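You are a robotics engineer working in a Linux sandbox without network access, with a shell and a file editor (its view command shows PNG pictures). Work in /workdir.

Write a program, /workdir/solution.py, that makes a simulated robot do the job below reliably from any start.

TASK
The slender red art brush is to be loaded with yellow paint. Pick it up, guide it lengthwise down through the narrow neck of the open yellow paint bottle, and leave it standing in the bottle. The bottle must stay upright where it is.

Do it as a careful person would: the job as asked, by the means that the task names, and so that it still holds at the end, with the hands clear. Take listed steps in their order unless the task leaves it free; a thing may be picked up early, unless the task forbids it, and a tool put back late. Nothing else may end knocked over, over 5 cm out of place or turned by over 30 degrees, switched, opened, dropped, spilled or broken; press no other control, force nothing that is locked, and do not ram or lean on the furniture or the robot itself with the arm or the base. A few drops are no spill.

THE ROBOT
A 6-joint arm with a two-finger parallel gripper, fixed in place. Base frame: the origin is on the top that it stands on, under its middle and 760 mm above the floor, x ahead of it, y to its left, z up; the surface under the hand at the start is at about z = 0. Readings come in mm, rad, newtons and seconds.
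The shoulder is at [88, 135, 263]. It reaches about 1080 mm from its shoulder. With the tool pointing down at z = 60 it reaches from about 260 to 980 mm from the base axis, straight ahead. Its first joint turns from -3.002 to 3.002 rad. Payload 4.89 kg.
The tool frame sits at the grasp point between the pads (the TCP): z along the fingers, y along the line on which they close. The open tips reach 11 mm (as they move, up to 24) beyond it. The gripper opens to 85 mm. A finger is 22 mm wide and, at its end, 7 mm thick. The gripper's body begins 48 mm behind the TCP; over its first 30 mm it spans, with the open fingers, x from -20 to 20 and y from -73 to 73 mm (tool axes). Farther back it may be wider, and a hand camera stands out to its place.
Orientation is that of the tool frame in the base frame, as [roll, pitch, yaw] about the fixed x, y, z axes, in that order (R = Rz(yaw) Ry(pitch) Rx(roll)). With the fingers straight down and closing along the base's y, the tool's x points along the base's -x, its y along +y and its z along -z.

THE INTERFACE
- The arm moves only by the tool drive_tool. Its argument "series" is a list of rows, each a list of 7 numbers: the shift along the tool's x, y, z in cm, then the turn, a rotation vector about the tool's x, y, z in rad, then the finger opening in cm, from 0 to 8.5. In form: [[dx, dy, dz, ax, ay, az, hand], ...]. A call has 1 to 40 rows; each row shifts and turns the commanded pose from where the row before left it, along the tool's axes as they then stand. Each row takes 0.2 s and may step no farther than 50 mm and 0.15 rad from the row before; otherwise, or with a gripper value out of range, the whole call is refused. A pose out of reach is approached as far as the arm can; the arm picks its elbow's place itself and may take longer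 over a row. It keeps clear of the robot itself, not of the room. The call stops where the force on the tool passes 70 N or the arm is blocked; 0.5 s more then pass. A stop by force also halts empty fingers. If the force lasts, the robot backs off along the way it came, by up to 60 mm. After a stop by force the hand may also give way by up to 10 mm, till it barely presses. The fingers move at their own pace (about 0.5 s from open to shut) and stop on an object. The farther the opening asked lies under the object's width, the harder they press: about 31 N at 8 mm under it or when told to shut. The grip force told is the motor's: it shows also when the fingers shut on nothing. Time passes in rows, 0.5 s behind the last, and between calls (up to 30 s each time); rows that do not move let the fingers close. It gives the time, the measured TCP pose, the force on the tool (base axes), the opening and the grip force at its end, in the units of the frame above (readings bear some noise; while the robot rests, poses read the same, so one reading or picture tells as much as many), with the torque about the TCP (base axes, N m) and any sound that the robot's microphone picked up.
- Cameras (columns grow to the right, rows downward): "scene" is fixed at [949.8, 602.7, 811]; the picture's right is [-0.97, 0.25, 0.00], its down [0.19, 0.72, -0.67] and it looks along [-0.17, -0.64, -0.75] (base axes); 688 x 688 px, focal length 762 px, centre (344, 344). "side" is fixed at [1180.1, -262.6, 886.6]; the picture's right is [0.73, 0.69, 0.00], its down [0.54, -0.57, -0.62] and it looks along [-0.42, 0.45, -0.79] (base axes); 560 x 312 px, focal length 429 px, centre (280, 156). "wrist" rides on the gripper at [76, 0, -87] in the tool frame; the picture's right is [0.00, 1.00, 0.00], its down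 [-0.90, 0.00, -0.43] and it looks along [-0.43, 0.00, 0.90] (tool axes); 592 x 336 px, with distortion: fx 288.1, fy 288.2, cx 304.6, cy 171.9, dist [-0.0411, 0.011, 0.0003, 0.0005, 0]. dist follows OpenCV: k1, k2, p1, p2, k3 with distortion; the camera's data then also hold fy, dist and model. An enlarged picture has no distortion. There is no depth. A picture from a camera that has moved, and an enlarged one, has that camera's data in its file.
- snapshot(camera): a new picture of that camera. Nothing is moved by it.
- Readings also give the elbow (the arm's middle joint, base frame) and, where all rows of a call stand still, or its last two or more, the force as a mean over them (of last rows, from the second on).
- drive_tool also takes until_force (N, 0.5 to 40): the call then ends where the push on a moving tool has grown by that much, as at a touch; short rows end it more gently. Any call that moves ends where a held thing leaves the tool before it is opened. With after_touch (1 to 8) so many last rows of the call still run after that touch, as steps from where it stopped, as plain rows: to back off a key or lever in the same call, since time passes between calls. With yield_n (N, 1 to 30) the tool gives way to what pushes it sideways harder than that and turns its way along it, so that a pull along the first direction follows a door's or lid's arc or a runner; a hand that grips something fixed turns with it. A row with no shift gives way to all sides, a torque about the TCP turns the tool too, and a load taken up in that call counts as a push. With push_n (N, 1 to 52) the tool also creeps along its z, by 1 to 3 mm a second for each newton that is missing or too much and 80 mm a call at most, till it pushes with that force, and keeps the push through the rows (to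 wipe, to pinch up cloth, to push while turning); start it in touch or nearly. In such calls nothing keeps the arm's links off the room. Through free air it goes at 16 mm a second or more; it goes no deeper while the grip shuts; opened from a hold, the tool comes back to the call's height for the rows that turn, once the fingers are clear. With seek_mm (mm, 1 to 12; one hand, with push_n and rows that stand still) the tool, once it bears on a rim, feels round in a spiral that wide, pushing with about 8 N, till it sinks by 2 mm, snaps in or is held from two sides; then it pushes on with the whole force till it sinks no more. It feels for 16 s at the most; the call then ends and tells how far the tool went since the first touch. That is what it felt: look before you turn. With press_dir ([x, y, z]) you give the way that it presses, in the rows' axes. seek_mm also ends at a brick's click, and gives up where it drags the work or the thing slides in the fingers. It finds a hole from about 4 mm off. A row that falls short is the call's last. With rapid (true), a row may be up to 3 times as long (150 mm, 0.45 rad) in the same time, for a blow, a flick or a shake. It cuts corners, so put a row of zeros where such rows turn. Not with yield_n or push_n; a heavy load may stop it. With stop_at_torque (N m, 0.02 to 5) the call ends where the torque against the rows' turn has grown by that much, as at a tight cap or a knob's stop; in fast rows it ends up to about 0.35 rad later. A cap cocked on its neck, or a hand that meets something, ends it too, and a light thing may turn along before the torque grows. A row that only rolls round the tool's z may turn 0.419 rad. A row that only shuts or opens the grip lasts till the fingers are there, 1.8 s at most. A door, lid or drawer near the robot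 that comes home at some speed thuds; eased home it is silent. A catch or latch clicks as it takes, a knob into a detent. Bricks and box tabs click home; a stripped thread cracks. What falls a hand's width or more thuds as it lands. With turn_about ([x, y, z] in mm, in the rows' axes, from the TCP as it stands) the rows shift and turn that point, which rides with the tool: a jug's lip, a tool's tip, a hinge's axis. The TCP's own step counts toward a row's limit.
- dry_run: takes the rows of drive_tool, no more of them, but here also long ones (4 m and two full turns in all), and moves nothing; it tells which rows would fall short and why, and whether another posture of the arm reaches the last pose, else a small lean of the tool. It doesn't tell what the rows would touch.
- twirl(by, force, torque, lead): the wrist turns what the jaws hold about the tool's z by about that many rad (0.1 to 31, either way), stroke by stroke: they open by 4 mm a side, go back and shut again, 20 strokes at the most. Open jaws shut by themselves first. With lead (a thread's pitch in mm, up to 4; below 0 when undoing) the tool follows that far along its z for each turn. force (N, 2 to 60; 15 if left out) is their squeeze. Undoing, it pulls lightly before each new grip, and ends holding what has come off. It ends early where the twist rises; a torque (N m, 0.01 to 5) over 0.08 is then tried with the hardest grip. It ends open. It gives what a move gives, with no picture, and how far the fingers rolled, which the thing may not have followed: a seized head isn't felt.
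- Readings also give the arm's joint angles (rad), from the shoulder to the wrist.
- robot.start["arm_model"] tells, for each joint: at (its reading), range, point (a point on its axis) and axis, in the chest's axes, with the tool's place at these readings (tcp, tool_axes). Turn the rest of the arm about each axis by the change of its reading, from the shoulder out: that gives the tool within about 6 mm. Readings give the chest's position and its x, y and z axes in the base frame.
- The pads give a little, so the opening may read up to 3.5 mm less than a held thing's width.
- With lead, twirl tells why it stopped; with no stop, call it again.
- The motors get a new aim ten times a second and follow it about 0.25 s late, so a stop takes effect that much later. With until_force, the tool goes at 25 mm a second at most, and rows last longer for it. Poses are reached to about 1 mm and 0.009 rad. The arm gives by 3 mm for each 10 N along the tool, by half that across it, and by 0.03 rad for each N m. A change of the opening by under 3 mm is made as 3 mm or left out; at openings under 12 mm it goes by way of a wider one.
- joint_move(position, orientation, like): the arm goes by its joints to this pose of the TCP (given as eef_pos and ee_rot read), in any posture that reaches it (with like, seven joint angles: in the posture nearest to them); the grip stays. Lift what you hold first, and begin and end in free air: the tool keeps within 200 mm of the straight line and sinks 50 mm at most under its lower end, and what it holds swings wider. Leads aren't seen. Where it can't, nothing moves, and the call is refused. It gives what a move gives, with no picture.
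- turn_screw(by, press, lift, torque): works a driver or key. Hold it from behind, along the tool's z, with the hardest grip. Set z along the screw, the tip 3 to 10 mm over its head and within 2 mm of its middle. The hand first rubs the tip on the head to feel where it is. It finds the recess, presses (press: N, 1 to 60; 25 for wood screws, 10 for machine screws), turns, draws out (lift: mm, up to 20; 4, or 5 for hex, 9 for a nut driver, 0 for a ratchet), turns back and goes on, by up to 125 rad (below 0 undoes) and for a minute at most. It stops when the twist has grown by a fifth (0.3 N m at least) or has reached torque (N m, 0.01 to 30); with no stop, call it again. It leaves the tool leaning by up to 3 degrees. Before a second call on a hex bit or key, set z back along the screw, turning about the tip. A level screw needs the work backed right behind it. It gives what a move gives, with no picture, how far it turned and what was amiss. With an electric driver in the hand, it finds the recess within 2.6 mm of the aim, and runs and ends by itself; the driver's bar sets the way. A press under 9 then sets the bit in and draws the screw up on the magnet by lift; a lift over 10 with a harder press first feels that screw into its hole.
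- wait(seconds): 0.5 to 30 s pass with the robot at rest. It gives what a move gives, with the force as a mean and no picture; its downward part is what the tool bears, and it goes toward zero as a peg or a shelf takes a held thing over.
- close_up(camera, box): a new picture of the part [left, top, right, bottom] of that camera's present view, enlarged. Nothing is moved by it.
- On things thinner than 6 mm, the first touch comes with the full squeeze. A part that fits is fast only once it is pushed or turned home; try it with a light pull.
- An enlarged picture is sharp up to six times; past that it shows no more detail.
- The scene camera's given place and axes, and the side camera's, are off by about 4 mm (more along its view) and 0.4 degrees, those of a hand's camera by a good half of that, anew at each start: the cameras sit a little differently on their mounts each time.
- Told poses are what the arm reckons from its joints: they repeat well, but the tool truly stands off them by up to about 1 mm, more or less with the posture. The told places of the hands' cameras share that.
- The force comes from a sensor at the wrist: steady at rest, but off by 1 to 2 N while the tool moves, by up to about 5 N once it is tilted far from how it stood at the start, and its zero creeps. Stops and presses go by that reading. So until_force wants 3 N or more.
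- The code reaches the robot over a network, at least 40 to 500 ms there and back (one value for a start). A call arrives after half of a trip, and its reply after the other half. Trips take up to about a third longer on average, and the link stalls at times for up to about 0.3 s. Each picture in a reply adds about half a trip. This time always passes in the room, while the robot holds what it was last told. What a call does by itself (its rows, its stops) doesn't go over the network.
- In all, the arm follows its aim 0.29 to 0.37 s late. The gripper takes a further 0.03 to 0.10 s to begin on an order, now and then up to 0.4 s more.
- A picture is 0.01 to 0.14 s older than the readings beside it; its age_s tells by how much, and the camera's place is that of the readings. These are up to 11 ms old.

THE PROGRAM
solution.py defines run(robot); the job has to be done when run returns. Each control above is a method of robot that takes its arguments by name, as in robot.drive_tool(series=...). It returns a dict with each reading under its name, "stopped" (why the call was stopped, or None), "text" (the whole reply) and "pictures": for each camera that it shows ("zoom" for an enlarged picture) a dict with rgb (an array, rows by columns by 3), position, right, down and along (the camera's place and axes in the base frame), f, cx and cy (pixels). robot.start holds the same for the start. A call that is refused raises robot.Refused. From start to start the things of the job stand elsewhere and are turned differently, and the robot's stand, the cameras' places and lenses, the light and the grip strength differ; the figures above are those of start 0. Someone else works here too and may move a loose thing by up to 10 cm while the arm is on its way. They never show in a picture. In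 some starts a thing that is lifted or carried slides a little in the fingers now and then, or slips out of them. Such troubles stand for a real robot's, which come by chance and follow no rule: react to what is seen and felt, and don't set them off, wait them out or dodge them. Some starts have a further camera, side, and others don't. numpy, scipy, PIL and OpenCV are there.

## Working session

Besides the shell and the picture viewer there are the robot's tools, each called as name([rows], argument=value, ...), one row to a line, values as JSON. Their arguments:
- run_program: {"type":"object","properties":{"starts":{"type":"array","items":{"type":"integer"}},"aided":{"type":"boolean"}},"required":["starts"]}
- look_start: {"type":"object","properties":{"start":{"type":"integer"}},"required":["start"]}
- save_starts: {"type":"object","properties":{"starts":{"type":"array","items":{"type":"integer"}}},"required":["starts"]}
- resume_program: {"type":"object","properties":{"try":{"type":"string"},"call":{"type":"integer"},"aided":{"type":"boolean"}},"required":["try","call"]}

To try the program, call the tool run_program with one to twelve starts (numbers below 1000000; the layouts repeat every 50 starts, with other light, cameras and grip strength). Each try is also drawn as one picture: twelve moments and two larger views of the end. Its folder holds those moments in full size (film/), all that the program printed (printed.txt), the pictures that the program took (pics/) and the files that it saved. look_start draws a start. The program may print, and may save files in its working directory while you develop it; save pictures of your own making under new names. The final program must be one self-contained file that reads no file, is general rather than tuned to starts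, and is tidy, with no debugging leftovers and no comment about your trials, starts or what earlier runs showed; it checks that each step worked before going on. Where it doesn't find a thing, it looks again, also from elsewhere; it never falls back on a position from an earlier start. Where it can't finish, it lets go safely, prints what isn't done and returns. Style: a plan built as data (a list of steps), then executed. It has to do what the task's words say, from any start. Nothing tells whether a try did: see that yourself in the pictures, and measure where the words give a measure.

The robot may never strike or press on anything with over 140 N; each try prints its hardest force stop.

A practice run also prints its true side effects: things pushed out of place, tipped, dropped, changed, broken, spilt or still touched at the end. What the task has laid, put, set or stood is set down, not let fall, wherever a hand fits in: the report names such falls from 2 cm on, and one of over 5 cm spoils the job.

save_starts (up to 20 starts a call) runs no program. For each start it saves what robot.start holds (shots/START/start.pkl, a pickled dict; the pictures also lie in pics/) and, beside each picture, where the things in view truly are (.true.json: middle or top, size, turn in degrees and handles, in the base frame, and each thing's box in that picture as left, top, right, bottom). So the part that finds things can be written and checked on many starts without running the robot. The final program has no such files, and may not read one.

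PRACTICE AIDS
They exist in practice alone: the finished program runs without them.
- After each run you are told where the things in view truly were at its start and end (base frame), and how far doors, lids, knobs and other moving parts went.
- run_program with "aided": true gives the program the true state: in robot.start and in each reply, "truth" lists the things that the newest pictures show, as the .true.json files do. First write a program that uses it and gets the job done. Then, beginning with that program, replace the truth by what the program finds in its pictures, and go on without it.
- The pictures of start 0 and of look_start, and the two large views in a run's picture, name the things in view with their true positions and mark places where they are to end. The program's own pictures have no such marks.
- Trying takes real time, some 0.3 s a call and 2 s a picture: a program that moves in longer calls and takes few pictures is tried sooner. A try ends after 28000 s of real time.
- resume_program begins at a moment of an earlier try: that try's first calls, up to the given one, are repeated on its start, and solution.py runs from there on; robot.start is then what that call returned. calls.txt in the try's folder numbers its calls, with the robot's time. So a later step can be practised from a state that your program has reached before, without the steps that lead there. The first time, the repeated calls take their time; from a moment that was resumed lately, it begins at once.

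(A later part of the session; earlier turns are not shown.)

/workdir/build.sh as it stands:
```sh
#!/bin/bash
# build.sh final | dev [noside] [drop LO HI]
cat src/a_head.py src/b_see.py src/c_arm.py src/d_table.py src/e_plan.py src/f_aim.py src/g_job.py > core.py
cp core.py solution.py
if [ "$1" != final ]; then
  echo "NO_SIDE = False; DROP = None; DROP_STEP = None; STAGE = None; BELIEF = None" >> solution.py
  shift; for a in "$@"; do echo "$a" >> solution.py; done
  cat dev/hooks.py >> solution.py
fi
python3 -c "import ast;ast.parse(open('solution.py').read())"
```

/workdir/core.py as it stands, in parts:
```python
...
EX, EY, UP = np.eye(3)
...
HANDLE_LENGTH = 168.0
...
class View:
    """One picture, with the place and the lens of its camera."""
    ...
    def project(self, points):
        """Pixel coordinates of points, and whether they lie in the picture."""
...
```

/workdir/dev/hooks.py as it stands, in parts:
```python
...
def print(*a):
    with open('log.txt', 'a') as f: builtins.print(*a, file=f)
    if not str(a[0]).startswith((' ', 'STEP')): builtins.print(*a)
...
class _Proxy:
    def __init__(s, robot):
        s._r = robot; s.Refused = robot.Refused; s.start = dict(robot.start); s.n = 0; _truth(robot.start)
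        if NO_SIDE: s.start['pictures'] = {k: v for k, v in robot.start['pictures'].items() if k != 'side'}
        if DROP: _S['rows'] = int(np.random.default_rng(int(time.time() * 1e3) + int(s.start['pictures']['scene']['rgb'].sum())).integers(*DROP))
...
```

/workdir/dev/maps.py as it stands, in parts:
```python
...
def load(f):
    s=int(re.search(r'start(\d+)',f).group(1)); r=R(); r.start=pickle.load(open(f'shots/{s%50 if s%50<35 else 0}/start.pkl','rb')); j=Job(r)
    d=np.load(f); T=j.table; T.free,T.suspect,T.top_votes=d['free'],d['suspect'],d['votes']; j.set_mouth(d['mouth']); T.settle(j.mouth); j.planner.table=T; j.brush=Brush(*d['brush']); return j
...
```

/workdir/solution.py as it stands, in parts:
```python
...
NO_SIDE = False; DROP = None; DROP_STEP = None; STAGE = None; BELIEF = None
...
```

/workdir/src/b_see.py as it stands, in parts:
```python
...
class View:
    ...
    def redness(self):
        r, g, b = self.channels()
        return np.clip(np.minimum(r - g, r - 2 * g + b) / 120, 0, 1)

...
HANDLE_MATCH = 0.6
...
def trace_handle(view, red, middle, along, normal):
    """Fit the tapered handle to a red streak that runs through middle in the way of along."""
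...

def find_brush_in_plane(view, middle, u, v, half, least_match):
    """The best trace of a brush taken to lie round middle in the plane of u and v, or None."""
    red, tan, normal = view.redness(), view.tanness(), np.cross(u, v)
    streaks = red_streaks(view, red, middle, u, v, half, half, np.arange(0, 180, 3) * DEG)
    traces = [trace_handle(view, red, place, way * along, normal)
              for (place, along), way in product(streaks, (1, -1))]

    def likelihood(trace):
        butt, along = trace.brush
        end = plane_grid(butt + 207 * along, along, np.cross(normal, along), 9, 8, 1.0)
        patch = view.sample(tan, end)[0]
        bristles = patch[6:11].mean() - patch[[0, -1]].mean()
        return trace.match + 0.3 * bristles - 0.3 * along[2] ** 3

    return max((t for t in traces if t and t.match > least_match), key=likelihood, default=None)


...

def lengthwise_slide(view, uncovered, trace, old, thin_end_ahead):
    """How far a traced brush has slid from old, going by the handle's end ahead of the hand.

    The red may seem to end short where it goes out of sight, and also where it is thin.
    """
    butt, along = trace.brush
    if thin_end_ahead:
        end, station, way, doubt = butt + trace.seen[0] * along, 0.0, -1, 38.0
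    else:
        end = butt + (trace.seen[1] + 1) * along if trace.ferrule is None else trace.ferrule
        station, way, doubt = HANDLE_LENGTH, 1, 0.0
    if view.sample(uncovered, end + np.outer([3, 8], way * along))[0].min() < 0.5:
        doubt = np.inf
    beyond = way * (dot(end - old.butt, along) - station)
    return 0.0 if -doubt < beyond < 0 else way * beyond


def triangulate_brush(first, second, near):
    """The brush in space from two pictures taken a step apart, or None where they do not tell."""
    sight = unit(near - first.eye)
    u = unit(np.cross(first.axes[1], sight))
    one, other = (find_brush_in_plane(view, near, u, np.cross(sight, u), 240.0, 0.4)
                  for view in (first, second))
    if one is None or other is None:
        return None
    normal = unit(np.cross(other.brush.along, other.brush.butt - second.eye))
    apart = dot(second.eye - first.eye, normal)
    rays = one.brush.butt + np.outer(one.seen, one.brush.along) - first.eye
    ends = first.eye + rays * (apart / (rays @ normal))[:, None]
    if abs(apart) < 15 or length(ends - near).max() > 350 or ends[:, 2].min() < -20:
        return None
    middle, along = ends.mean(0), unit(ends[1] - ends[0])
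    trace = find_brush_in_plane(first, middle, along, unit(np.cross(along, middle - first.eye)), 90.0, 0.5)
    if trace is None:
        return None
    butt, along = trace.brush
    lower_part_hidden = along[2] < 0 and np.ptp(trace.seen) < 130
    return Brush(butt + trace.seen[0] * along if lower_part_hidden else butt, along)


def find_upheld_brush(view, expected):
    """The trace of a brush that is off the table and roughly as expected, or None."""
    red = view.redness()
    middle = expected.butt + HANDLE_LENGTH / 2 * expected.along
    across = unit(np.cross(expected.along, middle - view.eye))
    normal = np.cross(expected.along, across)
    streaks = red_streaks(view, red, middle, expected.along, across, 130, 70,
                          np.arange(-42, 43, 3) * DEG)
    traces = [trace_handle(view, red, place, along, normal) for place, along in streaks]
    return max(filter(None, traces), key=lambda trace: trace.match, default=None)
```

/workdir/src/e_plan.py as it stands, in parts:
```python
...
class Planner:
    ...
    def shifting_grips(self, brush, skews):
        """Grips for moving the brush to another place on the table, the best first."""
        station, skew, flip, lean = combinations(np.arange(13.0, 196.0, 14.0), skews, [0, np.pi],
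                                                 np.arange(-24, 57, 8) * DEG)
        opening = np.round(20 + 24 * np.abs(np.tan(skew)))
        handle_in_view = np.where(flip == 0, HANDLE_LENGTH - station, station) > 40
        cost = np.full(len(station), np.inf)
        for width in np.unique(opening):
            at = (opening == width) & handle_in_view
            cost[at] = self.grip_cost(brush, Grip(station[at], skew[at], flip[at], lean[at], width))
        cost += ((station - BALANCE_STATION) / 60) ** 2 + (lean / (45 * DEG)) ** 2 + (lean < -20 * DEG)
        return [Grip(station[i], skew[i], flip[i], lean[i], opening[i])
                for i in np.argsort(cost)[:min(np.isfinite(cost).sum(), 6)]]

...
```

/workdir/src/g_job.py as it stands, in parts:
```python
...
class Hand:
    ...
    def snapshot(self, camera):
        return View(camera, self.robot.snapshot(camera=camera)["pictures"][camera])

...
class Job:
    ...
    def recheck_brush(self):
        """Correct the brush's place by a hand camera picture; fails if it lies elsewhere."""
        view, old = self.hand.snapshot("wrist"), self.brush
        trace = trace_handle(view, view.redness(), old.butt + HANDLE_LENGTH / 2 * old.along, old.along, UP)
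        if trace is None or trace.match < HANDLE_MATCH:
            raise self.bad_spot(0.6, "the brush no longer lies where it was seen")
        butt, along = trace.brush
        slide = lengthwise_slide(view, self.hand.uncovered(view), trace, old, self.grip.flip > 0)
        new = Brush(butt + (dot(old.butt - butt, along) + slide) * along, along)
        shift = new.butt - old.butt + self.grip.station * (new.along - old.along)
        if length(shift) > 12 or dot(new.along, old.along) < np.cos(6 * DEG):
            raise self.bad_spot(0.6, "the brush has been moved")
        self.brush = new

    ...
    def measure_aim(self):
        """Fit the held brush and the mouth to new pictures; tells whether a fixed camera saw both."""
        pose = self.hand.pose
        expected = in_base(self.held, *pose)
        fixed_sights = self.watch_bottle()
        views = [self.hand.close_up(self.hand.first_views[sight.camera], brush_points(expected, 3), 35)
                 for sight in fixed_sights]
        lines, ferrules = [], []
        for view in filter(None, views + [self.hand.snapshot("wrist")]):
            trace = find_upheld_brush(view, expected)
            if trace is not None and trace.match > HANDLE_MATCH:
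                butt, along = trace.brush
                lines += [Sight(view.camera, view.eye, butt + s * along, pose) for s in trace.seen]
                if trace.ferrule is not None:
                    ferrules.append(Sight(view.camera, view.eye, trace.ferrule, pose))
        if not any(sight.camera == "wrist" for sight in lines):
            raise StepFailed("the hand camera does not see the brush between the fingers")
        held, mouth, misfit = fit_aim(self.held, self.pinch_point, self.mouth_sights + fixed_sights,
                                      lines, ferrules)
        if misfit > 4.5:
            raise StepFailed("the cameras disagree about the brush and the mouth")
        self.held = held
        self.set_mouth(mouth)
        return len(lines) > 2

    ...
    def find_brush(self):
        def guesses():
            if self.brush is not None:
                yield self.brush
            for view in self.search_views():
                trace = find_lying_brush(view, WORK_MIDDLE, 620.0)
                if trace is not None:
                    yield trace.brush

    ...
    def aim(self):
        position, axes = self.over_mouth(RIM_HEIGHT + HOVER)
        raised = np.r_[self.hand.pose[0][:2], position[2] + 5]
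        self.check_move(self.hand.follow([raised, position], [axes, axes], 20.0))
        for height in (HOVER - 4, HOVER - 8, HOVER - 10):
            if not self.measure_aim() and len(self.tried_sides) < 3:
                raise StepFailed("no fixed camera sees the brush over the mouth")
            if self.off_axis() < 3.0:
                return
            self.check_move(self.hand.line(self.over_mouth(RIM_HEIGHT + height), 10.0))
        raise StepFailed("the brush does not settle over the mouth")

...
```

View /workdir/pics/a.png

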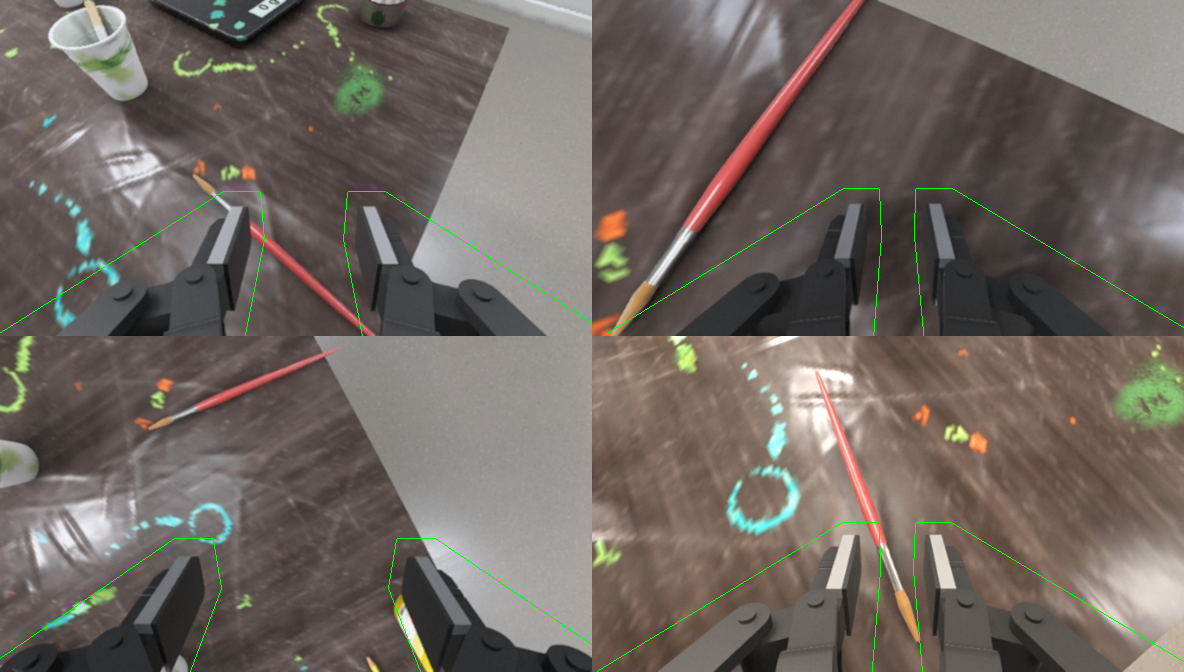

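```bash
cd /workdir && python3 - <<'EOF'
def sub(p, a, b):
    s=open(p).read(); assert s.count(a)==1,(p,a,s.count(a)); open(p,'w').write(s.replace(a,b))
sub('src/g_job.py',"""        trace = trace_handle(view, view.redness(), old.butt + HANDLE_LENGTH / 2 * old.along, old.along, UP)
""","""        trace = retrace_lying_brush(view, old)
""")
sub('src/b_see.py','''def lengthwise_slide(''','''def retrace_lying_brush(view, old):
    """The trace of the brush if it still lies close to the line of old, else None."""
    red, middle = view.redness(), old.butt + HANDLE_LENGTH / 2 * old.along
    return best_of(trace_handle(view, red, middle + aside * np.cross(UP, old.along), old.along, UP)
                   for aside in (0, -6, 6))


def lengthwise_slide(''')
sub('src/b_see.py','''    traces = [trace_handle(view, red, place, along, normal) for place, along in streaks]
    return max(filter(None, traces), key=lambda trace: trace.match, default=None)
''','''    return best_of(trace_handle(view, red, place, along, normal) for place, along in streaks)
''')
sub('src/b_see.py','''def find_brush_in_plane(''','''def best_of(traces):
    """The trace that matches the handle best, or None if none matches well."""
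    return max((t for t in traces if t and t.match > HANDLE_MATCH), key=lambda t: t.match, default=None)


def find_brush_in_plane(''')
sub('src/g_job.py',"if trace is None or trace.match < HANDLE_MATCH:","if trace is None:")
sub('src/g_job.py',"if trace is not None and trace.match > HANDLE_MATCH:","if trace is not None:")
EOF
./build.sh dev && python3 dev/t12.py; sed -n 25,34p runs/015_start4/calls.txt | cut -c1-150
```

```text
483 454 max shift 3.9988608761226043
('008_start22', 44, 0, 48.0, 136, 5.6, np.float64(3.0000065730165684))
('008_start8', 27, 1, 125.0, 71, 58.6, 't was seen')
('009_start23', 27, 1, 125.0, 70, 100.5, 't was seen')
('009_start7', 164, 0, 48.0, 135, 7.3, np.float64(-3.9988608761226043))
('011_start24', 26, 1, 125.0, 71, 57.5, 't was seen')
('011_start28', 27, 1, 125.0, 29, 77.5, 't was seen')
('011_start4', 25, 1, 139.0, 71, 60.4, 't was seen')
('014_start108', 25, 1, 125.0, 72, 63.4, 'been moved')
('014_start154', 25, 1, 139.0, 70, 81.9, 't was seen')
('014_start4', 26, 1, 139.0, 72, 57.9, 'been moved')
('014_start4', 28, 1, 139.0, 31, 61.9, 'been moved')
('014_start54', 25, 1, 139.0, 70, 59.0, 'been moved')
('014_start54', 27, 1, 139.0, 29, 92.2, 'been moved')
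('015_start22', 44, 0, 48.0, 136, 5.8, np.float64(3.000136349012454))
('015_start28', 27, 1, 125.0, 29, 59.1, 't was seen')
('015_start4', 28, 1, 139.0, 30, 79.6, 't was seen')
('015_start8', 27, 1, 125.0, 72, 56.6, 't was seen')
flip 98
25 37.9 s drive_tool
26 37.9 s snapshot
27 40.6 s drive_tool
28 40.7 s snapshot
29 42.8 s drive_tool
30 44.8 s drive_tool
31 45.1 s snapshot
32 46.2 s drive_tool
33 46.3 s snapshot
34 50.7 s drive_tool
```

resume_program(try="015_start4", call=33, aided=true)

```text
start 4: the program crashed; ended at 395 s after 219 calls; force stops 0; side effects: art brush on the floor; art brush was dropped, not set down; picture: runs/016_start4/film.png
truly, at the start (base frame, mm): art brush middle [1029.0, -44.0, 5.0], turned 101.0 degrees; yellow paint bottle middle [783.0, -83.0, 77.0], turned 73.0 degrees; pencil middle [666.0, 0.0, 4.0], turned 0.0 degrees; yellow paint bottle cap middle [580.0, 130.0, 9.0], turned 0.0 degrees
truly, at the end (base frame, mm): art brush middle [798.0, -321.0, -756.0], turned -83.0 degrees; yellow paint bottle middle [783.0, -78.0, 77.0], turned 76.0 degrees; pencil middle [666.0, 0.0, 4.0], turned 0.0 degrees; white paint cup middle [865.0, 233.0, 40.0], turned 0.0 degrees
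truly, parts that move: kitchen scale tare button slides from 0 (shut) to 2 (open) mm: -0 at the start, -0 to -0 on the way, -0 at the end
lay the brush ready: the fingers did not get the brush between them
lay the brush ready: the brush has slipped out of the fingers
lay the brush ready: the brush has slipped out of the fingers
aim at the mouth: no fixed camera sees the brush over the mouth
aim at the mouth: no fixed camera sees the brush over the mouth
lower it through the neck: a move was cut short (stopped in row 2: the force on the tool changed by as much as was asked; the commanded pose now lies on the row's line, as far along as the tool got)
check that it stands: the brush is not seen standing in the bottle
Traceback (most recent call last):
  File "solution.py", line 1682, in run
    def run(robot): _run(_Proxy(robot))
                    ~~~~^^^^^^^^^^^^^^^
  File "solution.py", line 1538, in run
    failed = carry_out(job, first)
  File "solution.py", line 1528, in carry_out
    step.action(job)
    ~~~~~~~~~~~^^^^^
  File "solution.py", line 1676, in g
    st.action(j)
    ~~~~~~~~~^^^
  File "solution.py", line 1405, in find_brush
    if not any(self.sight_brush(guess) for guess in guesses()):
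           ~~~^^^^^^^^^^^^^^^^^^^^^^^^^^^^^^^^^^^^^^^^^^^^^^^^
  File "solution.py", line 1405, in <genexpr>
    if not any(self.sight_brush(guess) for guess in guesses()):
                                                    ~~~~~~~^^
  File "solution.py", line 1400, in guesses
    for view in self.search_views():
                ~~~~~~~~~~~~~~~~~^^
  File "solution.py", line 1175, in search_views
    yield self.hand.snapshot(self.hand.fixed[0])
                             ~~~~~~~~~~~~~~~^^^
IndexError: list index out of range
```

```bash
cd /workdir && cut -c1-190 runs/016_start4/log.txt | head -230
```

```text
STEP find the bottle
  #1 drive t=49 7 [751.2, 50.6, 377.9] w 84.8 F [0.8, -1.1, 1.0]  
  #3 drive t=50 2 [731.6, 16.1, 377.9] w 84.8 F [0.6, -0.9, 0.7]  
STEP find the brush
  #6 drive t=55 12 [810.2, -37.8, 381.1] w 84.8 F [-0.2, 0.1, 0.1]  
  #8 drive t=56 2 [771.3, -26.7, 381.4] w 84.8 F [-0.2, 0.3, 0.5]  
  #10 drive t=62 12 [1007.0, 48.9, 253.8] w 84.8 F [1.6, -2.6, 2.1]  
  #12 drive t=63 2 [986.5, 13.6, 253.8] w 84.8 F [1.9, -2.3, 1.7]  
  TRI #13 near [1111.9  -33.9    4.7] None  tilt 18
  FOUND [1089.6 -144.7    4.7] 81.2 centre err [-2.2  1.4 -0.3] true yaw 82.0 z [-1.0, 11.0]
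STEP survey the table
  #14 drive t=68 7 [802.0, -74.6, 412.9] w 84.8 F [-0.1, 0.2, 0.4]  
  #16 drive t=69 2 [767.0, -94.2, 412.6] w 84.8 F [0.0, 0.2, 0.2]  
  #19 drive t=80 40 [908.1, -167.5, 394.0] w 84.8 F [-0.4, -0.7, 2.3]  
  #20 drive t=81 2 [913.8, -172.5, 394.7] w 84.8 F [0.1, -0.4, 2.7]  
  #22 drive t=82 2 [924.0, -210.5, 394.8] w 84.8 F [0.3, -0.5, 2.5]  
  #24 drive t=85 6 [900.9, -13.1, 428.0] w 84.8 F [0.2, -0.3, 1.4]  
  #26 drive t=86 2 [911.4, -52.1, 427.9] w 84.8 F [-0.1, 0.0, 1.4]  
STEP lay the brush ready
  GRIP st 13 skew -63 flip 0 lean 40 open 67 room,gap [7.6 8.2]
  #28 drive t=91 9 [1083.9, -134.2, 135.3] w 66.9 F [0.7, -0.7, 3.8]  
  LOOK #29 [1090.3 -146.9    4.7] 81.5 centre err [-2.1 -0.6 -0.3] true yaw 82.0 z [-1.0, 11.0]
  #30 drive t=93 5 [1085.4, -136.7, 70.5] w 66.9 F [0.5, -0.4, 3.5]  
  LOOK #31 [1090.5 -145.9    4.7] 81.5 centre err [-1.8  0.4 -0.3] true yaw 82.0 z [-1.0, 11.0]
  #32 drive t=96 9 [1085.7, -135.6, 29.9] w 66.9 F [0.7, -1.0, 4.0]  
  LOOK #33 [1091.1 -145.     4.7] 81.5 centre err [-1.2  1.3 -0.3] true yaw 82.0 z [-1.0, 11.0]
  #34 drive t=98 8 [1086.1, -134.3, 22.5] w 66.9 F [1.0, -1.0, 3.9]  
  #35 drive t=99 1 [1086.2, -134.7, 25.7] w 66.9 F [1.1, -0.8, 3.6]  
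  #36 drive t=100 1 [1086.1, -134.4, 26.5] w 66.9 F [0.5, -0.9, 3.5]  
  #37 drive t=102 2 [1086.2, -134.4, 26.5] w 23.7 F [0.3, -0.7, 3.4]  
  #38 drive t=103 2 [1086.2, -134.4, 26.5] w 20.8 F [0.7, -0.7, 3.3]  
  #39 drive t=104 2 [1086.2, -134.4, 26.5] w 17.6 F [0.7, -0.7, 3.6]  
  #40 drive t=105 2 [1086.2, -134.4, 26.5] w 14.7 F [0.7, -0.7, 3.4]  
  #41 drive t=106 2 [1086.2, -134.4, 26.5] w 11.5 F [0.5, -0.6, 3.4]  
  #42 drive t=107 2 [1086.1, -134.5, 26.7] w 9.0 F [0.2, -0.6, 3.7]  
  #43 drive t=111 18 [1028.3, -172.6, 26.4] w 9.0 F [0.5, -0.9, 3.7]  
  #44 drive t=113 2 [1028.3, -172.6, 26.4] w 30.1 F [0.8, -0.3, 3.6]  
  #45 drive t=114 5 [1028.3, -172.7, 96.4] w 30.1 F [0.7, -0.6, 3.6]  
  #46 drive t=117 5 [983.7, -83.7, 253.6] w 85.1 F [-0.1, 0.1, 2.6]  
  #48 drive t=118 2 [1003.3, -118.5, 253.1] w 85.1 F [-0.2, 0.0, 2.8]  
  TRI #49 near [1107.8  -33.7    4.7] (array([1076.4, -146.6,    3.3]), array([56.6, 82.5,  1.1])) centre err [-4.  -1.8  1.5] true yaw 56.0 z [-8.0, 14.0] tilt 162
  GRIP st 13 skew -28 flip 0 lean 40 open 33 room,gap [ 4.2 13.4]
  #50 drive t=124 4 [1078.1, -137.2, 136.7] w 32.6 F [-0.1, -0.2, 3.9]  
  LOOK #51 [1077.5 -145.4    4.7] 55.6 centre err [-3.  -0.6  1.7] true yaw 56.0 z [-8.0, 14.0]
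  #52 drive t=126 5 [1078.3, -139.3, 71.0] w 32.6 F [0.1, -0.4, 4.1]  
  LOOK #53 [1078.2 -144.7    4.7] 55.6 centre err [-2.2  0.1  1.7] true yaw 56.0 z [-8.0, 14.0]
  #54 drive t=129 9 [1079.3, -136.5, 29.9] w 32.6 F [0.3, 0.3, 4.0]  
  LOOK #55 [1078.4 -144.8    4.7] 55.6 centre err [-2.1  0.   1.7] true yaw 56.0 z [-8.0, 14.0]
  #56 drive t=132 8 [1080.0, -137.2, 24.9] w 32.6 F [-0.2, -0.3, 5.2] stopped in row 8: the force on the tool changed by as much a 
  #57 drive t=132 1 [1080.0, -137.2, 25.0] w 32.6 F [0.0, -0.4, 4.3]  
  #58 drive t=134 2 [1079.6, -136.9, 25.4] w 0.0 F [0.6, -0.7, 4.9]  
  #59 drive t=135 2 [1079.6, -136.9, 25.4] w 32.6 F [-0.1, -0.5, 4.1]  
lay the brush ready: the fingers did not get the brush between them
  #60 drive t=138 7 [1079.8, -136.9, 129.7] w 32.6 F [0.1, 0.2, 3.7]  
STEP find the brush
  #61 drive t=146 40 [1046.9, 10.6, 231.4] w 85.1 F [1.4, -2.3, 1.8]  
  #62 drive t=148 6 [1037.1, 30.8, 254.3] w 85.1 F [1.3, -2.7, 1.9]  
  #64 drive t=150 2 [1016.6, -3.3, 253.6] w 85.1 F [1.5, -2.4, 2.0]  
  TRI #65 near [1141.9  -52.     4.7] (array([1174.1,  -72. ,    2. ]), array([-79.9,  60.1,   2.9])) centre err [1.3 1.6 1.2] true yaw 142.0 z [-3.0, 11.0] tilt 90
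  FOUND [1173.8  -72.1    4.7] 142.9 centre err [1.1 1.8 0.7] true yaw 142.0 z [-3.0, 11.0]
STEP survey the table
  #66 drive t=154 7 [785.8, -15.9, 354.0] w 85.1 F [1.2, -1.7, 0.0]  
  #68 drive t=155 2 [747.3, -25.3, 353.1] w 85.1 F [1.0, -2.0, 0.1]  
  #71 drive t=161 19 [924.5, -26.8, 351.0] w 85.1 F [1.2, -2.3, 2.3]  
  #73 drive t=163 2 [934.0, 12.2, 350.6] w 85.1 F [1.7, -2.5, 1.5]  
  #75 drive t=170 23 [878.0, 3.2, 428.8] w 85.1 F [0.4, -0.5, 1.5]  
  #77 drive t=171 2 [889.1, -35.0, 428.7] w 85.1 F [-0.1, -0.3, 1.6]  
STEP lay the brush ready
  GRIP st 167 skew 7 flip 180 lean 24 open 23 room,gap [20.6 23. ]
  #79 drive t=181 40 [989.0, 16.3, 235.3] w 23.0 F [1.3, -2.3, 1.4]  
  #80 drive t=184 9 [1038.9, 29.2, 137.1] w 23.0 F [0.9, -2.5, 1.8]  
  LOOK #81 [1174.   -71.9    4.7] 143.0 centre err [1.1 1.8 0.7] true yaw 142.0 z [-3.0, 11.0]
  #82 drive t=186 5 [1039.5, 29.0, 71.7] w 23.0 F [1.0, -2.3, 1.8]  
  LOOK #83 [1174.1  -71.7    4.7] 143.1 centre err [1.1 1.8 0.7] true yaw 142.0 z [-3.0, 11.0]
  #84 drive t=189 9 [1038.7, 29.4, 30.5] w 23.0 F [1.5, -1.8, 1.6]  
  LOOK #85 [1174.   -71.9    4.7] 143.0 centre err [1.1 1.8 0.7] true yaw 142.0 z [-3.0, 11.0]
  #86 drive t=191 7 [1038.9, 29.8, 26.4] w 23.0 F [1.0, -2.6, 2.3] stopped in row 7: the force on the tool changed by as much a 
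  #87 drive t=192 1 [1038.9, 29.8, 26.4] w 23.0 F [0.6, -2.5, 2.4]  
  #88 drive t=193 2 [1038.9, 29.9, 26.6] w 7.7 F [1.4, -2.0, 2.7]  
  #89 drive t=195 4 [1039.0, 29.7, 71.9] w 0.0 F [1.4, -2.3, 1.9] stopped in row 4: the held thing left the tool; the commande 
lay the brush ready: the brush has slipped out of the fingers
  #90 drive t=196 4 [1039.3, 29.6, 130.7] w 0.0 F [1.5, -2.6, 1.4]  
STEP find the brush
  #91 drive t=198 4 [1007.6, 109.4, 253.7] w 85.1 F [1.7, -2.8, 1.2]  
  #93 drive t=199 2 [979.1, 81.8, 252.7] w 85.1 F [1.7, -2.9, 1.0]  
  TRI #94 near [1088.     1.9    4.7] (array([1185.4,  -50.2,   -0.3]), array([-86.8,  49.5,   3.6])) centre err [ 2.8  1.5 -0.2] true yaw 149.0 z [-3.0, 12.0] tilt 72
  FOUND [1184.5  -49.5    4.7] 150.4 centre err [1.7 2.1 0.7] true yaw 149.0 z [-3.0, 12.0]
STEP survey the table
  #95 drive t=205 14 [794.8, -97.0, 412.8] w 85.1 F [-0.2, 0.1, 0.4]  
  #97 drive t=207 2 [766.7, -67.9, 412.3] w 85.1 F [-0.4, -0.3, 0.8]  
  #100 drive t=210 7 [974.1, -194.0, 350.4] w 85.1 F [-0.4, -0.1, 2.6]  
  #102 drive t=211 2 [954.4, -159.4, 350.4] w 85.1 F [-0.6, -0.2, 3.0]  
  #104 drive t=217 16 [880.0, 171.2, 396.8] w 85.1 F [2.0, -3.3, 0.3]  
  #106 drive t=218 2 [845.4, 151.3, 397.2] w 85.1 F [2.4, -2.7, 0.3]  
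STEP lay the brush ready
  GRIP st 167 skew 0 flip 180 lean 24 open 20 room,gap [22.1 20.7]
  #108 drive t=222 9 [1037.9, 33.1, 136.9] w 20.5 F [1.0, -1.3, 1.6]  
  LOOK #109 [1184.3  -50.     4.7] 150.5 centre err [1.4 1.5 0.7] true yaw 149.0 z [-3.0, 12.0]
  #110 drive t=224 5 [1037.7, 32.8, 71.1] w 20.5 F [0.7, -1.6, 1.5]  
  LOOK #111 [1184.3  -49.9    4.7] 150.4 centre err [1.4 1.6 0.7] true yaw 149.0 z [-3.0, 12.0]
  #112 drive t=227 9 [1037.3, 33.6, 30.7] w 20.5 F [1.0, -1.9, 1.5]  
  LOOK #113 [1184.3  -49.9    4.7] 150.4 centre err [1.4 1.6 0.7] true yaw 149.0 z [-3.0, 12.0]
  #114 drive t=229 8 [1037.1, 33.8, 26.6] w 20.5 F [1.2, -2.0, 2.5] stopped in row 8: the force on the tool changed by as much a 
  #115 drive t=230 1 [1037.2, 33.8, 26.6] w 20.5 F [1.1, -1.7, 2.1]  
  #116 drive t=232 2 [1037.2, 33.7, 26.9] w 7.7 F [1.1, -1.8, 2.4]  
  #117 drive t=233 4 [1037.5, 33.9, 72.2] w 0.0 F [1.2, -1.7, 1.7] stopped in row 4: the held thing left the tool; the commande 
lay the brush ready: the brush has slipped out of the fingers
  #118 drive t=235 4 [1037.5, 34.0, 129.8] w 0.0 F [1.0, -1.4, 1.0]  
STEP find the brush
  #119 drive t=243 40 [971.4, -5.9, 236.5] w 85.1 F [0.2, -0.9, 2.8]  
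  #120 drive t=246 7 [953.8, -10.3, 253.8] w 85.1 F [0.4, -0.1, 2.7]  
  #122 drive t=247 2 [964.3, -48.6, 254.0] w 85.1 F [0.3, -1.1, 2.9]  
  TRI #123 near [1086.4    6.2    5.5] (array([1183.3,  -49.5,    0.4]), array([-86.3,  50.5,   3.3])) centre err [ 0.3 -0.7 -0.9] true yaw 149.0 z [-3.0, 12.0] tilt 54
  FOUND [1182.6  -50.3    4.7] 149.2 centre err [-0.  -0.6 -0.3] true yaw 149.0 z [-3.0, 12.0]
STEP survey the table
  #124 drive t=253 12 [766.1, -87.8, 362.2] w 85.1 F [0.0, -0.1, 0.5]  
  #126 drive t=254 2 [806.2, -87.8, 361.8] w 85.1 F [-0.5, 0.3, 0.3]  
  #129 drive t=259 14 [1005.1, -30.9, 394.2] w 85.1 F [0.5, -1.5, 2.8]  
  #131 drive t=260 2 [1005.6, -70.6, 394.4] w 85.1 F [0.9, -1.0, 2.8]  
  #133 drive t=264 7 [810.9, -102.1, 396.3] w 85.1 F [-0.9, 1.3, 3.5]  
  #135 drive t=265 2 [839.2, -130.0, 396.1] w 85.1 F [-0.8, 1.2, 2.6]  
STEP lay the brush ready
  GRIP st 167 skew 0 flip 180 lean 24 open 20 room,gap [21.  25.7]
  #137 drive t=276 40 [1031.2, 19.6, 154.8] w 20.5 F [0.8, -1.9, 1.8]  
  #138 drive t=277 3 [1037.6, 36.2, 136.4] w 20.5 F [1.0, -1.9, 1.6]  
  LOOK #139 [1184.3  -47.4    4.7] 149.7 centre err [ 1.1  1.3 -0.3] true yaw 149.0 z [-3.0, 12.0]
  #140 drive t=279 5 [1038.5, 38.1, 72.0] w 20.5 F [1.0, -1.4, 1.6]  
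  LOOK #141 [1184.2  -47.4    4.7] 149.7 centre err [ 1.1  1.4 -0.3] true yaw 149.0 z [-3.0, 12.0]
  #142 drive t=282 9 [1037.9, 37.4, 30.5] w 20.5 F [1.0, -2.1, 1.4]  
  LOOK #143 [1184.2  -47.4    4.7] 149.7 centre err [ 1.1  1.4 -0.3] true yaw 149.0 z [-3.0, 12.0]
  #144 drive t=284 7 [1038.9, 38.1, 26.5] w 20.5 F [1.2, -1.5, 2.1] stopped in row 6: the force on the tool changed by as much a 
  #145 drive t=285 1 [1038.9, 38.1, 26.5] w 20.5 F [1.0, -1.1, 2.0]  
  #146 drive t=286 2 [1039.0, 38.1, 26.7] w 7.7 F [1.4, -1.5, 2.6]  
  #147 drive t=287 4 [1038.8, 38.1, 71.9] w 7.7 F [1.4, -1.6, 1.3]  
  #148 drive t=296 39 [840.3, 35.0, 72.2] w 7.7 F [-1.3, 2.4, 0.4]  
  #149 drive t=298 4 [839.3, 35.2, 31.1] w 7.7 F [-1.5, 2.3, 0.1]  
  #150 drive t=300 8 [839.7, 35.2, 26.8] w 7.7 F [-1.3, 1.9, 0.2] stopped in row 8: the force on the tool changed by as much a 
  #151 drive t=301 1 [839.6, 35.3, 26.8] w 7.7 F [-1.3, 1.9, 0.1]  
  #152 drive t=302 2 [839.6, 35.3, 26.8] w 23.7 F [-1.4, 2.3, -0.1]  
  #153 drive t=304 5 [839.2, 34.9, 97.1] w 23.7 F [-1.5, 1.9, -0.2]  
  #154 drive t=306 4 [830.0, 16.7, 229.3] w 84.8 F [-1.1, 1.2, 0.2]  
  #156 drive t=307 2 [858.0, 45.5, 229.5] w 84.8 F [-1.3, 1.4, 0.4]  
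  TRI #157 near [800.   75.    4.7] (array([721.1, 155.2,   0.7]), array([ 70.2, -71.2,   3.2])) centre err [ 0.  -0.9 -0.8] true yaw -46.0 z [-3.0, 12.0] tilt 54
STEP pick up the brush
  GRIP st 48 skew 0 flip 0 lean 40 open 24 room,gap [109.7  25.7]
  #158 drive t=316 28 [750.4, 126.7, 135.6] w 24.0 F [3.1, -3.8, 1.5]  
  LOOK #159 [719.2 159.3   4.7] -45.3 centre err [-1.7  3.3 -0.3] true yaw -46.0 z [-3.0, 12.0]
  #160 drive t=318 5 [747.8, 130.5, 70.8] w 24.0 F [2.7, -3.3, 2.2]  
  LOOK #161 [719.7 158.5   4.7] -45.3 centre err [-1.2  2.5 -0.3] true yaw -46.0 z [-3.0, 12.0]
  #162 drive t=320 9 [749.0, 129.8, 30.2] w 24.0 F [2.5, -4.1, 1.7]  
  LOOK #163 [720.7 158.    4.7] -45.5 centre err [-0.5  1.7 -0.3] true yaw -46.0 z [-3.0, 12.0]
  #164 drive t=323 8 [749.6, 129.3, 25.5] w 24.0 F [2.3, -3.7, 2.5] stopped in row 8: the force on the tool changed by as much a 
  #165 drive t=324 1 [749.7, 129.3, 25.5] w 24.0 F [2.4, -4.3, 2.0]  
  #166 drive t=325 2 [749.7, 129.1, 25.7] w 5.1 F [2.6, -3.9, 2.2]  
  #167 drive t=326 4 [749.0, 128.8, 70.4] w 5.1 F [2.3, -3.4, 1.2]  
STEP bring it to the bottle
  #168 drive t=334 34 [735.6, 19.5, 313.3] w 4.8 F [3.2, -4.1, 1.4]  
  FIT mouth ['wrist'] lines ['wrist'] ferrule ['wrist'] misfit 0.2
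  AIM #171 off 95.6 tip [751.7   3.2 129.7] pitch 0.3 yaw 0.2 slide -0.4 mouth [784.8 -86.2 153. ] centre err [-1.2  2.1  5.1] true yaw -28.0 z [124.0, 350.0] mouth err [ 1.8 -3.2]
  side 135.0 -1
STEP aim at the mouth
  #172 drive t=337 8 [771.4, -71.7, 360.8] w 4.8 F [3.0, -3.5, 1.7]  
  FIT mouth ['wrist'] lines ['wrist'] ferrule ['wrist'] misfit 0.0
  AIM #173 off 1.6 tip [786.  -87.1 177. ] pitch 0.3 yaw 0.2 slide -0.4 mouth [785. -86. 153.] centre err [-0.9  2.3  4.5] true yaw -26.0 z [172.0, 397.0] mouth err [ 2. -3.]
aim at the mouth: no fixed camera sees the brush over the mouth
STEP bring it to the bottle
  #174 drive t=340 9 [776.1, 27.4, 312.1] w 4.8 F [3.4, -4.5, 0.3]  
  FIT mouth ['wrist'] lines ['wrist'] ferrule ['wrist'] misfit 0.1
  AIM #177 off 98.1 tip [784.1  12.1 127.1] pitch -0.6 yaw 0.2 slide 0.7 mouth [783.7 -86.5 153. ] centre err [-0.4  3.8  6.6] true yaw -34.0 z [120.0, 345.0] mouth err [ 0.7 -3.5]
  side 115.0 -1
STEP aim at the mouth
  #178 drive t=343 8 [775.2, -67.4, 361.1] w 4.8 F [3.7, -4.5, -0.7]  
  FIT mouth ['wrist'] lines ['wrist'] ferrule ['wrist'] misfit 0.1
  AIM #179 off 1.1 tip [783.1 -85.8 176.1] pitch -0.9 yaw 0.3 slide 1.1 mouth [783.8 -86.5 153. ] centre err [-1.3  4.8  7.6] true yaw -54.0 z [168.0, 393.0] mouth err [ 0.8 -3.5]
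aim at the mouth: no fixed camera sees the brush over the mouth
STEP bring it to the bottle
  #180 drive t=346 9 [814.0, 23.0, 312.7] w 4.8 F [3.3, -4.6, -0.7]  
  FIT mouth ['wrist'] lines ['wrist'] ferrule ['wrist'] misfit 0.1
  AIM #183 off 94.4 tip [816.7   2.1 127.8] pitch -0.9 yaw 0.4 slide 1.1 mouth [782.5 -86.  153. ] centre err [0.2 4.1 7.3] true yaw -67.0 z [120.0, 345.0] mouth err [-0.5 -3. ]
  side 95.0 -1
STEP aim at the mouth
  #184 drive t=349 8 [781.8, -65.3, 362.8] w 4.8 F [3.4, -4.3, -1.0]  
  FIT mouth ['wrist'] lines ['wrist'] ferrule ['wrist'] misfit 0.1
  AIM #185 off 1.2 tip [782.6 -85.  177.5] pitch -1.2 yaw 0.3 slide 1.5 mouth [782.9 -86.  153. ] centre err [1.1 4.2 8. ] true yaw -75.0 z [170.0, 395.0] mouth err [-0.1 -3. ]
STEP lower it through the neck
  #186 drive t=351 4 [780.7, -64.6, 345.7] w 4.8 F [3.6, -4.6, 2.1]  
  #187 drive t=352 9 [780.8, -64.9, 345.4] w 4.8 F [3.4, -5.0, -1.3] stopped in row 2: the force on the tool changed by as much a 
lower it through the neck: a move was cut short (stopped in row 2: the force on the tool changed by as much as was asked; the commanded pose now lies on the row's line, as far along as the t
  #188 drive t=353 2 [780.6, -65.0, 361.7] w 4.8 F [3.9, -4.1, -1.6]  
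STEP bring it to the bottle
  #189 drive t=355 9 [772.2, 27.4, 313.2] w 4.8 F [3.2, -4.3, -2.2]  
  FIT mouth ['wrist'] lines ['wrist'] ferrule ['wrist'] misfit 0.1
  AIM #192 off 76.7 tip [758.4  -8.3 135.9] pitch 4.4 yaw -1.0 slide -5.4 mouth [783.2 -79.8 153. ] centre err [ 3.8  9.7 13.9] true yaw -108.0 z [123.0, 346.0] mouth err [ 0.2 -2.8]
  side 75.0 1
STEP aim at the mouth
  #193 drive t=358 7 [787.8, -60.5, 357.7] w 4.8 F [2.2, -3.3, -2.2]  
  FIT mouth ['wrist'] lines ['wrist'] ferrule ['wrist'] misfit 0.2
  AIM #194 off 0.4 tip [782.8 -80.1 177.5] pitch 4.5 yaw -1.0 slide -5.4 mouth [783.2 -80.1 153. ] centre err [ 2.6  7.9 15. ] true yaw -98.0 z [163.0, 388.0] mouth err [ 0.2 -3.1]
STEP lower it through the neck
  #195 drive t=360 4 [788.4, -60.5, 338.7] w 4.8 F [3.1, -3.2, -1.9]  
  #196 drive t=362 9 [788.4, -60.6, 298.2] w 4.8 F [2.4, -3.4, -2.3]  
  FIT mouth ['wrist'] lines ['wrist'] ferrule ['wrist'] misfit 0.1
  AIM #197 off 4.6 tip [785.2 -85.  119.6] pitch 5.8 yaw 0.0 slide -6.7 mouth [782.9 -80.  153. ] centre err [ 2.9  9.1 16. ] true yaw -92.0 z [104.0, 329.0] mouth err [-0.1 -3. ]
  #198 drive t=366 10 [788.3, -61.1, 249.4] w 4.8 F [2.8, -3.3, -1.7]  
  #199 drive t=368 9 [788.4, -60.4, 207.0] w 4.8 F [2.4, -3.5, -1.6]  
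STEP set it on the bottom
  #200 drive t=371 17 [788.2, -60.7, 192.1] w 4.8 F [3.2, -3.1, -0.9] stopped in row 12: the force on the tool changed by as much  
STEP let go
  #201 drive t=372 2 [788.2, -60.7, 192.0] w 44.2 F [2.7, -2.7, -1.5]  
  #202 drive t=374 7 [811.1, 27.5, 232.3] w 44.2 F [2.0, -3.4, -2.1]  
STEP check that it stands
  #203 drive t=376 2 [787.5, 10.8, 298.9] w 85.1 F [2.9, -3.6, -2.0]  
  #205 drive t=378 2 [826.1, 0.1, 299.1] w 85.1 F [2.4, -3.1, -1.9]  
  TRI #206 near [783.  -80.1 179.7] None  tilt 108
check that it stands: the brush is not seen standing in the bottle
STEP find the bottle
  #207 drive t=382 15 [763.7, -10.2, 381.7] w 85.1 F [-0.5, 0.3, 0.1]  
  #209 drive t=383 2 [773.9, 28.3, 381.6] w 85.1 F [-0.5, -0.6, 0.5]  
STEP find the brush
  #212 drive t=389 16 [778.3, -171.4, 298.9] w 85.1 F [-2.0, 2.8, 3.3]  
  #214 drive t=390 2 [739.9, -161.3, 298.5] w 85.1 F [-1.8, 2.4, 3.2]  
  TRI #215 near [783.  -80.1 179.7] None  tilt 108
  #216 drive t=393 8 [826.9, -25.9, 383.1] w 85.1 F [-0.7, 0.4, 0.3]  
  #218 drive t=395 2 [788.5, -36.8, 381.9] w 85.1 F [-0.7, 0.1, 0.7]  
```

View /workdir/runs/016_start4/film.png

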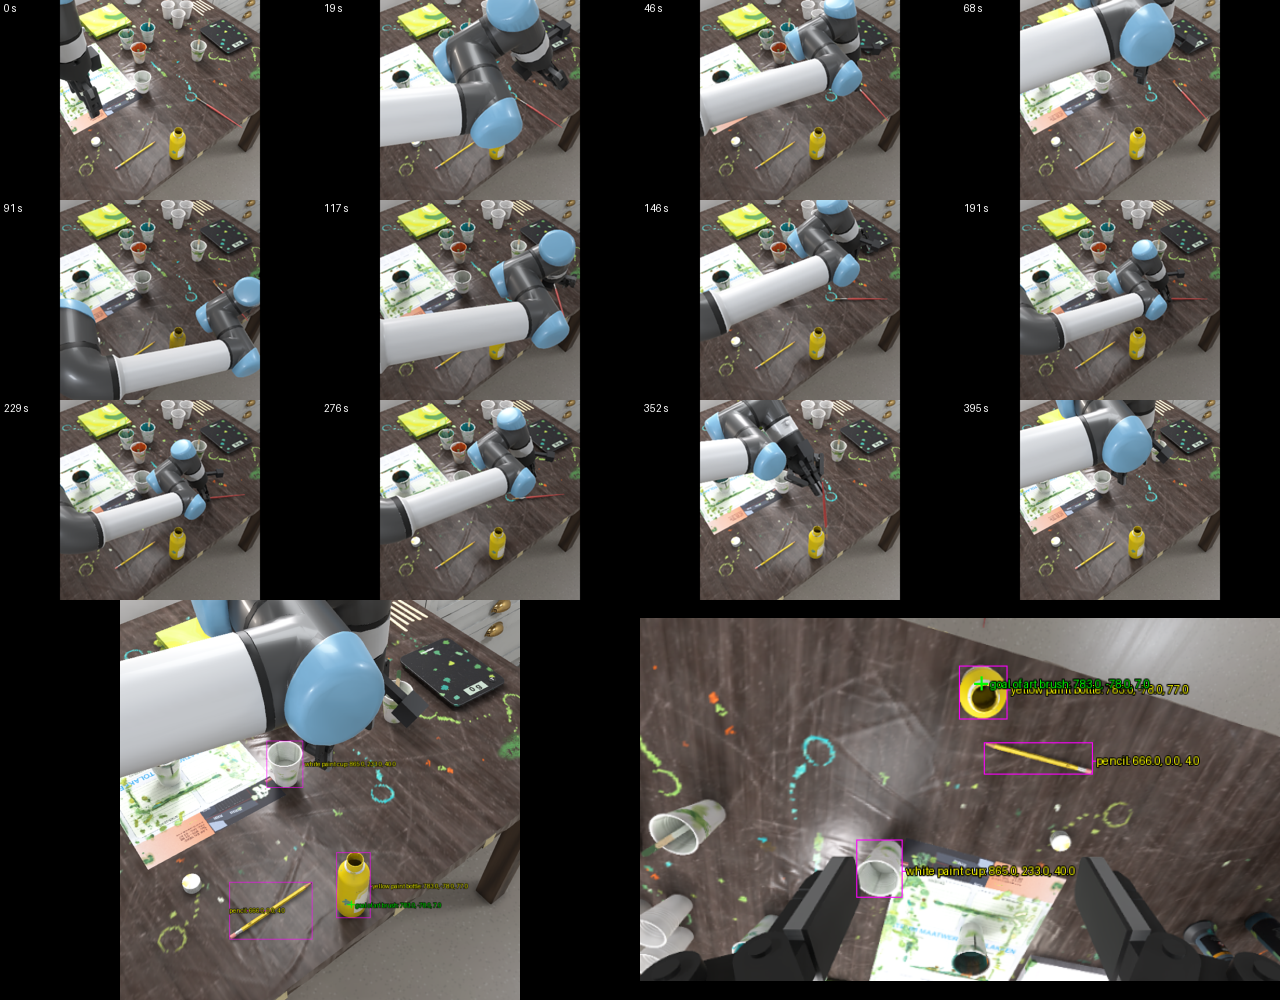

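```bash
cd /workdir && grep -l "no fixed camera" runs/*/log.txt runs/*/printed.txt 2>/dev/null; cat > dev/t14.py <<'EOF'
import sys; sys.path.insert(0,'.')
from core import *
import glob,pickle,json,os
np.set_printoptions(precision=0,suppress=True,linewidth=200)
for s in sorted(map(int,os.listdir('shots'))):
    d=pickle.load(open(f'shots/{s}/start.pkl','rb')); th={}
    for f in glob.glob(f'shots/{s}/pics/*.true.json'):
        for t in json.load(open(f))['things']: th[t['name']]=t
    m=np.array(th['yellow paint bottle']['centre'])*[1,1,0]+153*UP
    out=[]
    for c in ('scene','side'):
        if c in d['pictures']:
            v=View(c,d['pictures'][c]); p,i=v.project(m+np.outer([0,134],UP))
            out.append((c,v.eye, round(float(min(p.min(),(v.size-p).min())))))
    print(s,m[:2],out)
EOF
python3 dev/t14.py; grep -h "STEP\|^[a-z].*:" runs/0{05,06,08,09,10,11,14,15}_*/log.txt | grep -v STEP | cut -c1-90 | sort | uniq -c | sort -rn
```

```text
runs/016_start4/log.txt
runs/016_start4/printed.txt
0 [1028.  178.] [('scene', array([950., 603., 811.]), 132), ('side', array([1180., -263.,  887.]), 96)]
1 [488. 117.] [('scene', array([178., 637., 645.]), 183), ('side', array([ 314., -662.,  645.]), 122)]
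2 [870. -87.] [('scene', array([1003., -846.,  730.]), 208), ('side', array([1150.,  610.,  835.]), 117)]
3 [466.  88.] [('scene', array([957., 604., 639.]), 258), ('side', array([  63., -582.,  640.]), 103)]
4 [783. -83.] [('scene', array([ 454., -410.,  890.]), 237), ('side', array([1081., -669.,  685.]), 129)]
5 [709. 109.] [('scene', array([1105., -528.,  824.]), 263), ('side', array([1184.,  579.,  696.]), 124)]
6 [631.  70.] [('scene', array([1097., -465.,  795.]), 253), ('side', array([146., 436., 709.]), 90)]
7 [796. -15.] [('scene', array([1053., -454.,  807.]), 237), ('side', array([1252.,  601.,  658.]), 109)]
8 [ 849. -107.] [('scene', array([969., 489., 834.]), 289), ('side', array([1428., -769., 1036.]), 126)]
9 [355.  97.] [('scene', array([225., 652., 775.]), 224), ('side', array([862., 874., 946.]), 136)]
10 [738. 151.] [('scene', array([240., 474., 755.]), 169), ('side', array([1226., -416.,  755.]), 122)]
11 [689.  59.] [('scene', array([ 978., -330.,  742.]), 200), ('side', array([914., 458., 773.]), 74)]
12 [691. -96.] [('scene', array([ 854., -862.,  742.]), 271), ('side', array([787., 640., 742.]), 134)]
13 [845.  17.] [('scene', array([ 829., -517.,  903.]), 136), ('side', array([1184.,   74.,  903.]), 96)]
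14 [911. 117.] [('scene', array([1122.,  518.,  791.]), 174), ('side', array([ 865., -530.,  733.]), 125)]
15 [655. 118.] [('scene', array([783., 725., 938.]), 280), ('side', array([ 947., -452.,  953.]), 126)]
16 [628. 114.] [('scene', array([654., 727., 814.]), 206), ('side', array([ 864., -860.,  805.]), 134)]
17 [806. 167.] [('scene', array([1057., -329.,  806.]), 195), ('side', array([900., 532., 768.]), 72)]
18 [720.  77.] [('scene', array([ 999., -724.,  881.]), 274), ('side', array([749., 579., 880.]), 87)]
19 [939.  82.] [('scene', array([1235., -419.,  762.]), 118), ('side', array([932., 576., 762.]), 61)]
20 [903.  68.] [('scene', array([ 713., -531.,  824.]), 121), ('side', array([902., 446., 824.]), 51)]
21 [626. -63.] [('scene', array([ 980., -474.,  674.]), 249), ('side', array([1023.,  661.,  621.]), 111)]
22 [877. -68.] [('scene', array([ 985., -474.,  920.]), 173), ('side', array([992., 630., 839.]), 109)]
23 [651.  64.] [('scene', array([ 318., -500.,  676.]), 199), ('side', array([832., 814., 676.]), 125)]
24 [1017.  131.] [('scene', array([1168.,  702.,  812.]), 170), ('side', array([1413., -298.,  812.]), 121)]
25 [689. 149.] [('scene', array([1179., -368.,  681.]), 267), ('side', array([710., 784., 681.]), 94)]
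26 [731. 139.] [('scene', array([1018.,  716.,  834.]), 284), ('side', array([1404., -611.,  987.]), 119)]
27 [1059.  178.] [('scene', array([1289., -194.,  919.]), 222), ('side', array([675., 850., 838.]), 100)]
28 [733.  92.] [('scene', array([705., 717., 953.]), 238), ('side', array([1094., -145.,  953.]), 125)]
29 [593. -94.] [('scene', array([ 100., -387.,  665.]), 122), ('side', array([ 873., -541.,  665.]), 99)]
30 [771.  -8.] [('scene', array([1062.,  634.,  752.]), 239), ('side', array([ 908., -580.,  752.]), 83)]
31 [384.  90.] [('scene', array([204., 534., 898.]), 175), ('side', array([ 988., -397.,  898.]), 96)]
32 [1080.  233.] [('scene', array([1375.,  100.,  922.]), 133), ('side', array([ 888., -530.,  896.]), 120)]
33 [836. 115.] [('scene', array([906., 420., 854.]), 120), ('side', array([1047., -235.,  854.]), 69)]
34 [694. 212.] [('scene', array([ 913., -493.,  917.]), 163), ('side', array([914., 590., 800.]), 70)]
     21 bring it to the bottle: there is no clear way for the arm
     19 lay the brush ready: the brush has been moved
     18 lay the brush ready: the brush cannot be reached where it lies
     18 find the brush: no camera sees the red brush
     17 pick up the brush: the brush no longer lies where it was seen
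     16 aim at the mouth: staged
     14 lay the brush ready: the brush no longer lies where it was seen
     12 check that it stands: the brush is not seen standing in the bottle
     12 bring it to the bottle: the brush has slipped out of the fingers
      6 pick up the brush: the brush has slipped out of the fingers
      4 lay the brush ready: the fingers did not get the brush between them
      4 lay the brush ready: the brush has slipped out of the fingers
      4 aim at the mouth: the brush has slipped out of the fingers
      2 lower it to the bottom: the brush has slipped out of the fingers
      1 lay the brush flat: no camera sees the red brushgrep: runs/005_*/log.txt: No such file or directory
```

```bash
cd /workdir && python3 - <<'EOF'
def sub(p, a, b):
    s=open(p).read(); assert s.count(a)==1,(p,a,s.count(a)); open(p,'w').write(s.replace(a,b))
sub('src/g_job.py',"if not self.measure_aim() and len(self.tried_sides) < 3:","if not self.measure_aim():")
sub('src/e_plan.py',"np.arange(13.0, 196.0, 14.0), skews","np.arange(27.0, 196.0, 14.0), skews")
sub('dev/hooks.py',"        if NO_SIDE:","""        if 'scene' not in s.start['pictures']:
            s.start['pictures'] = {c: robot.snapshot(camera=c)['pictures'][c] for c in ('scene', 'wrist')}
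        if NO_SIDE:""")
EOF
./build.sh dev
```

```text
(no output)
```

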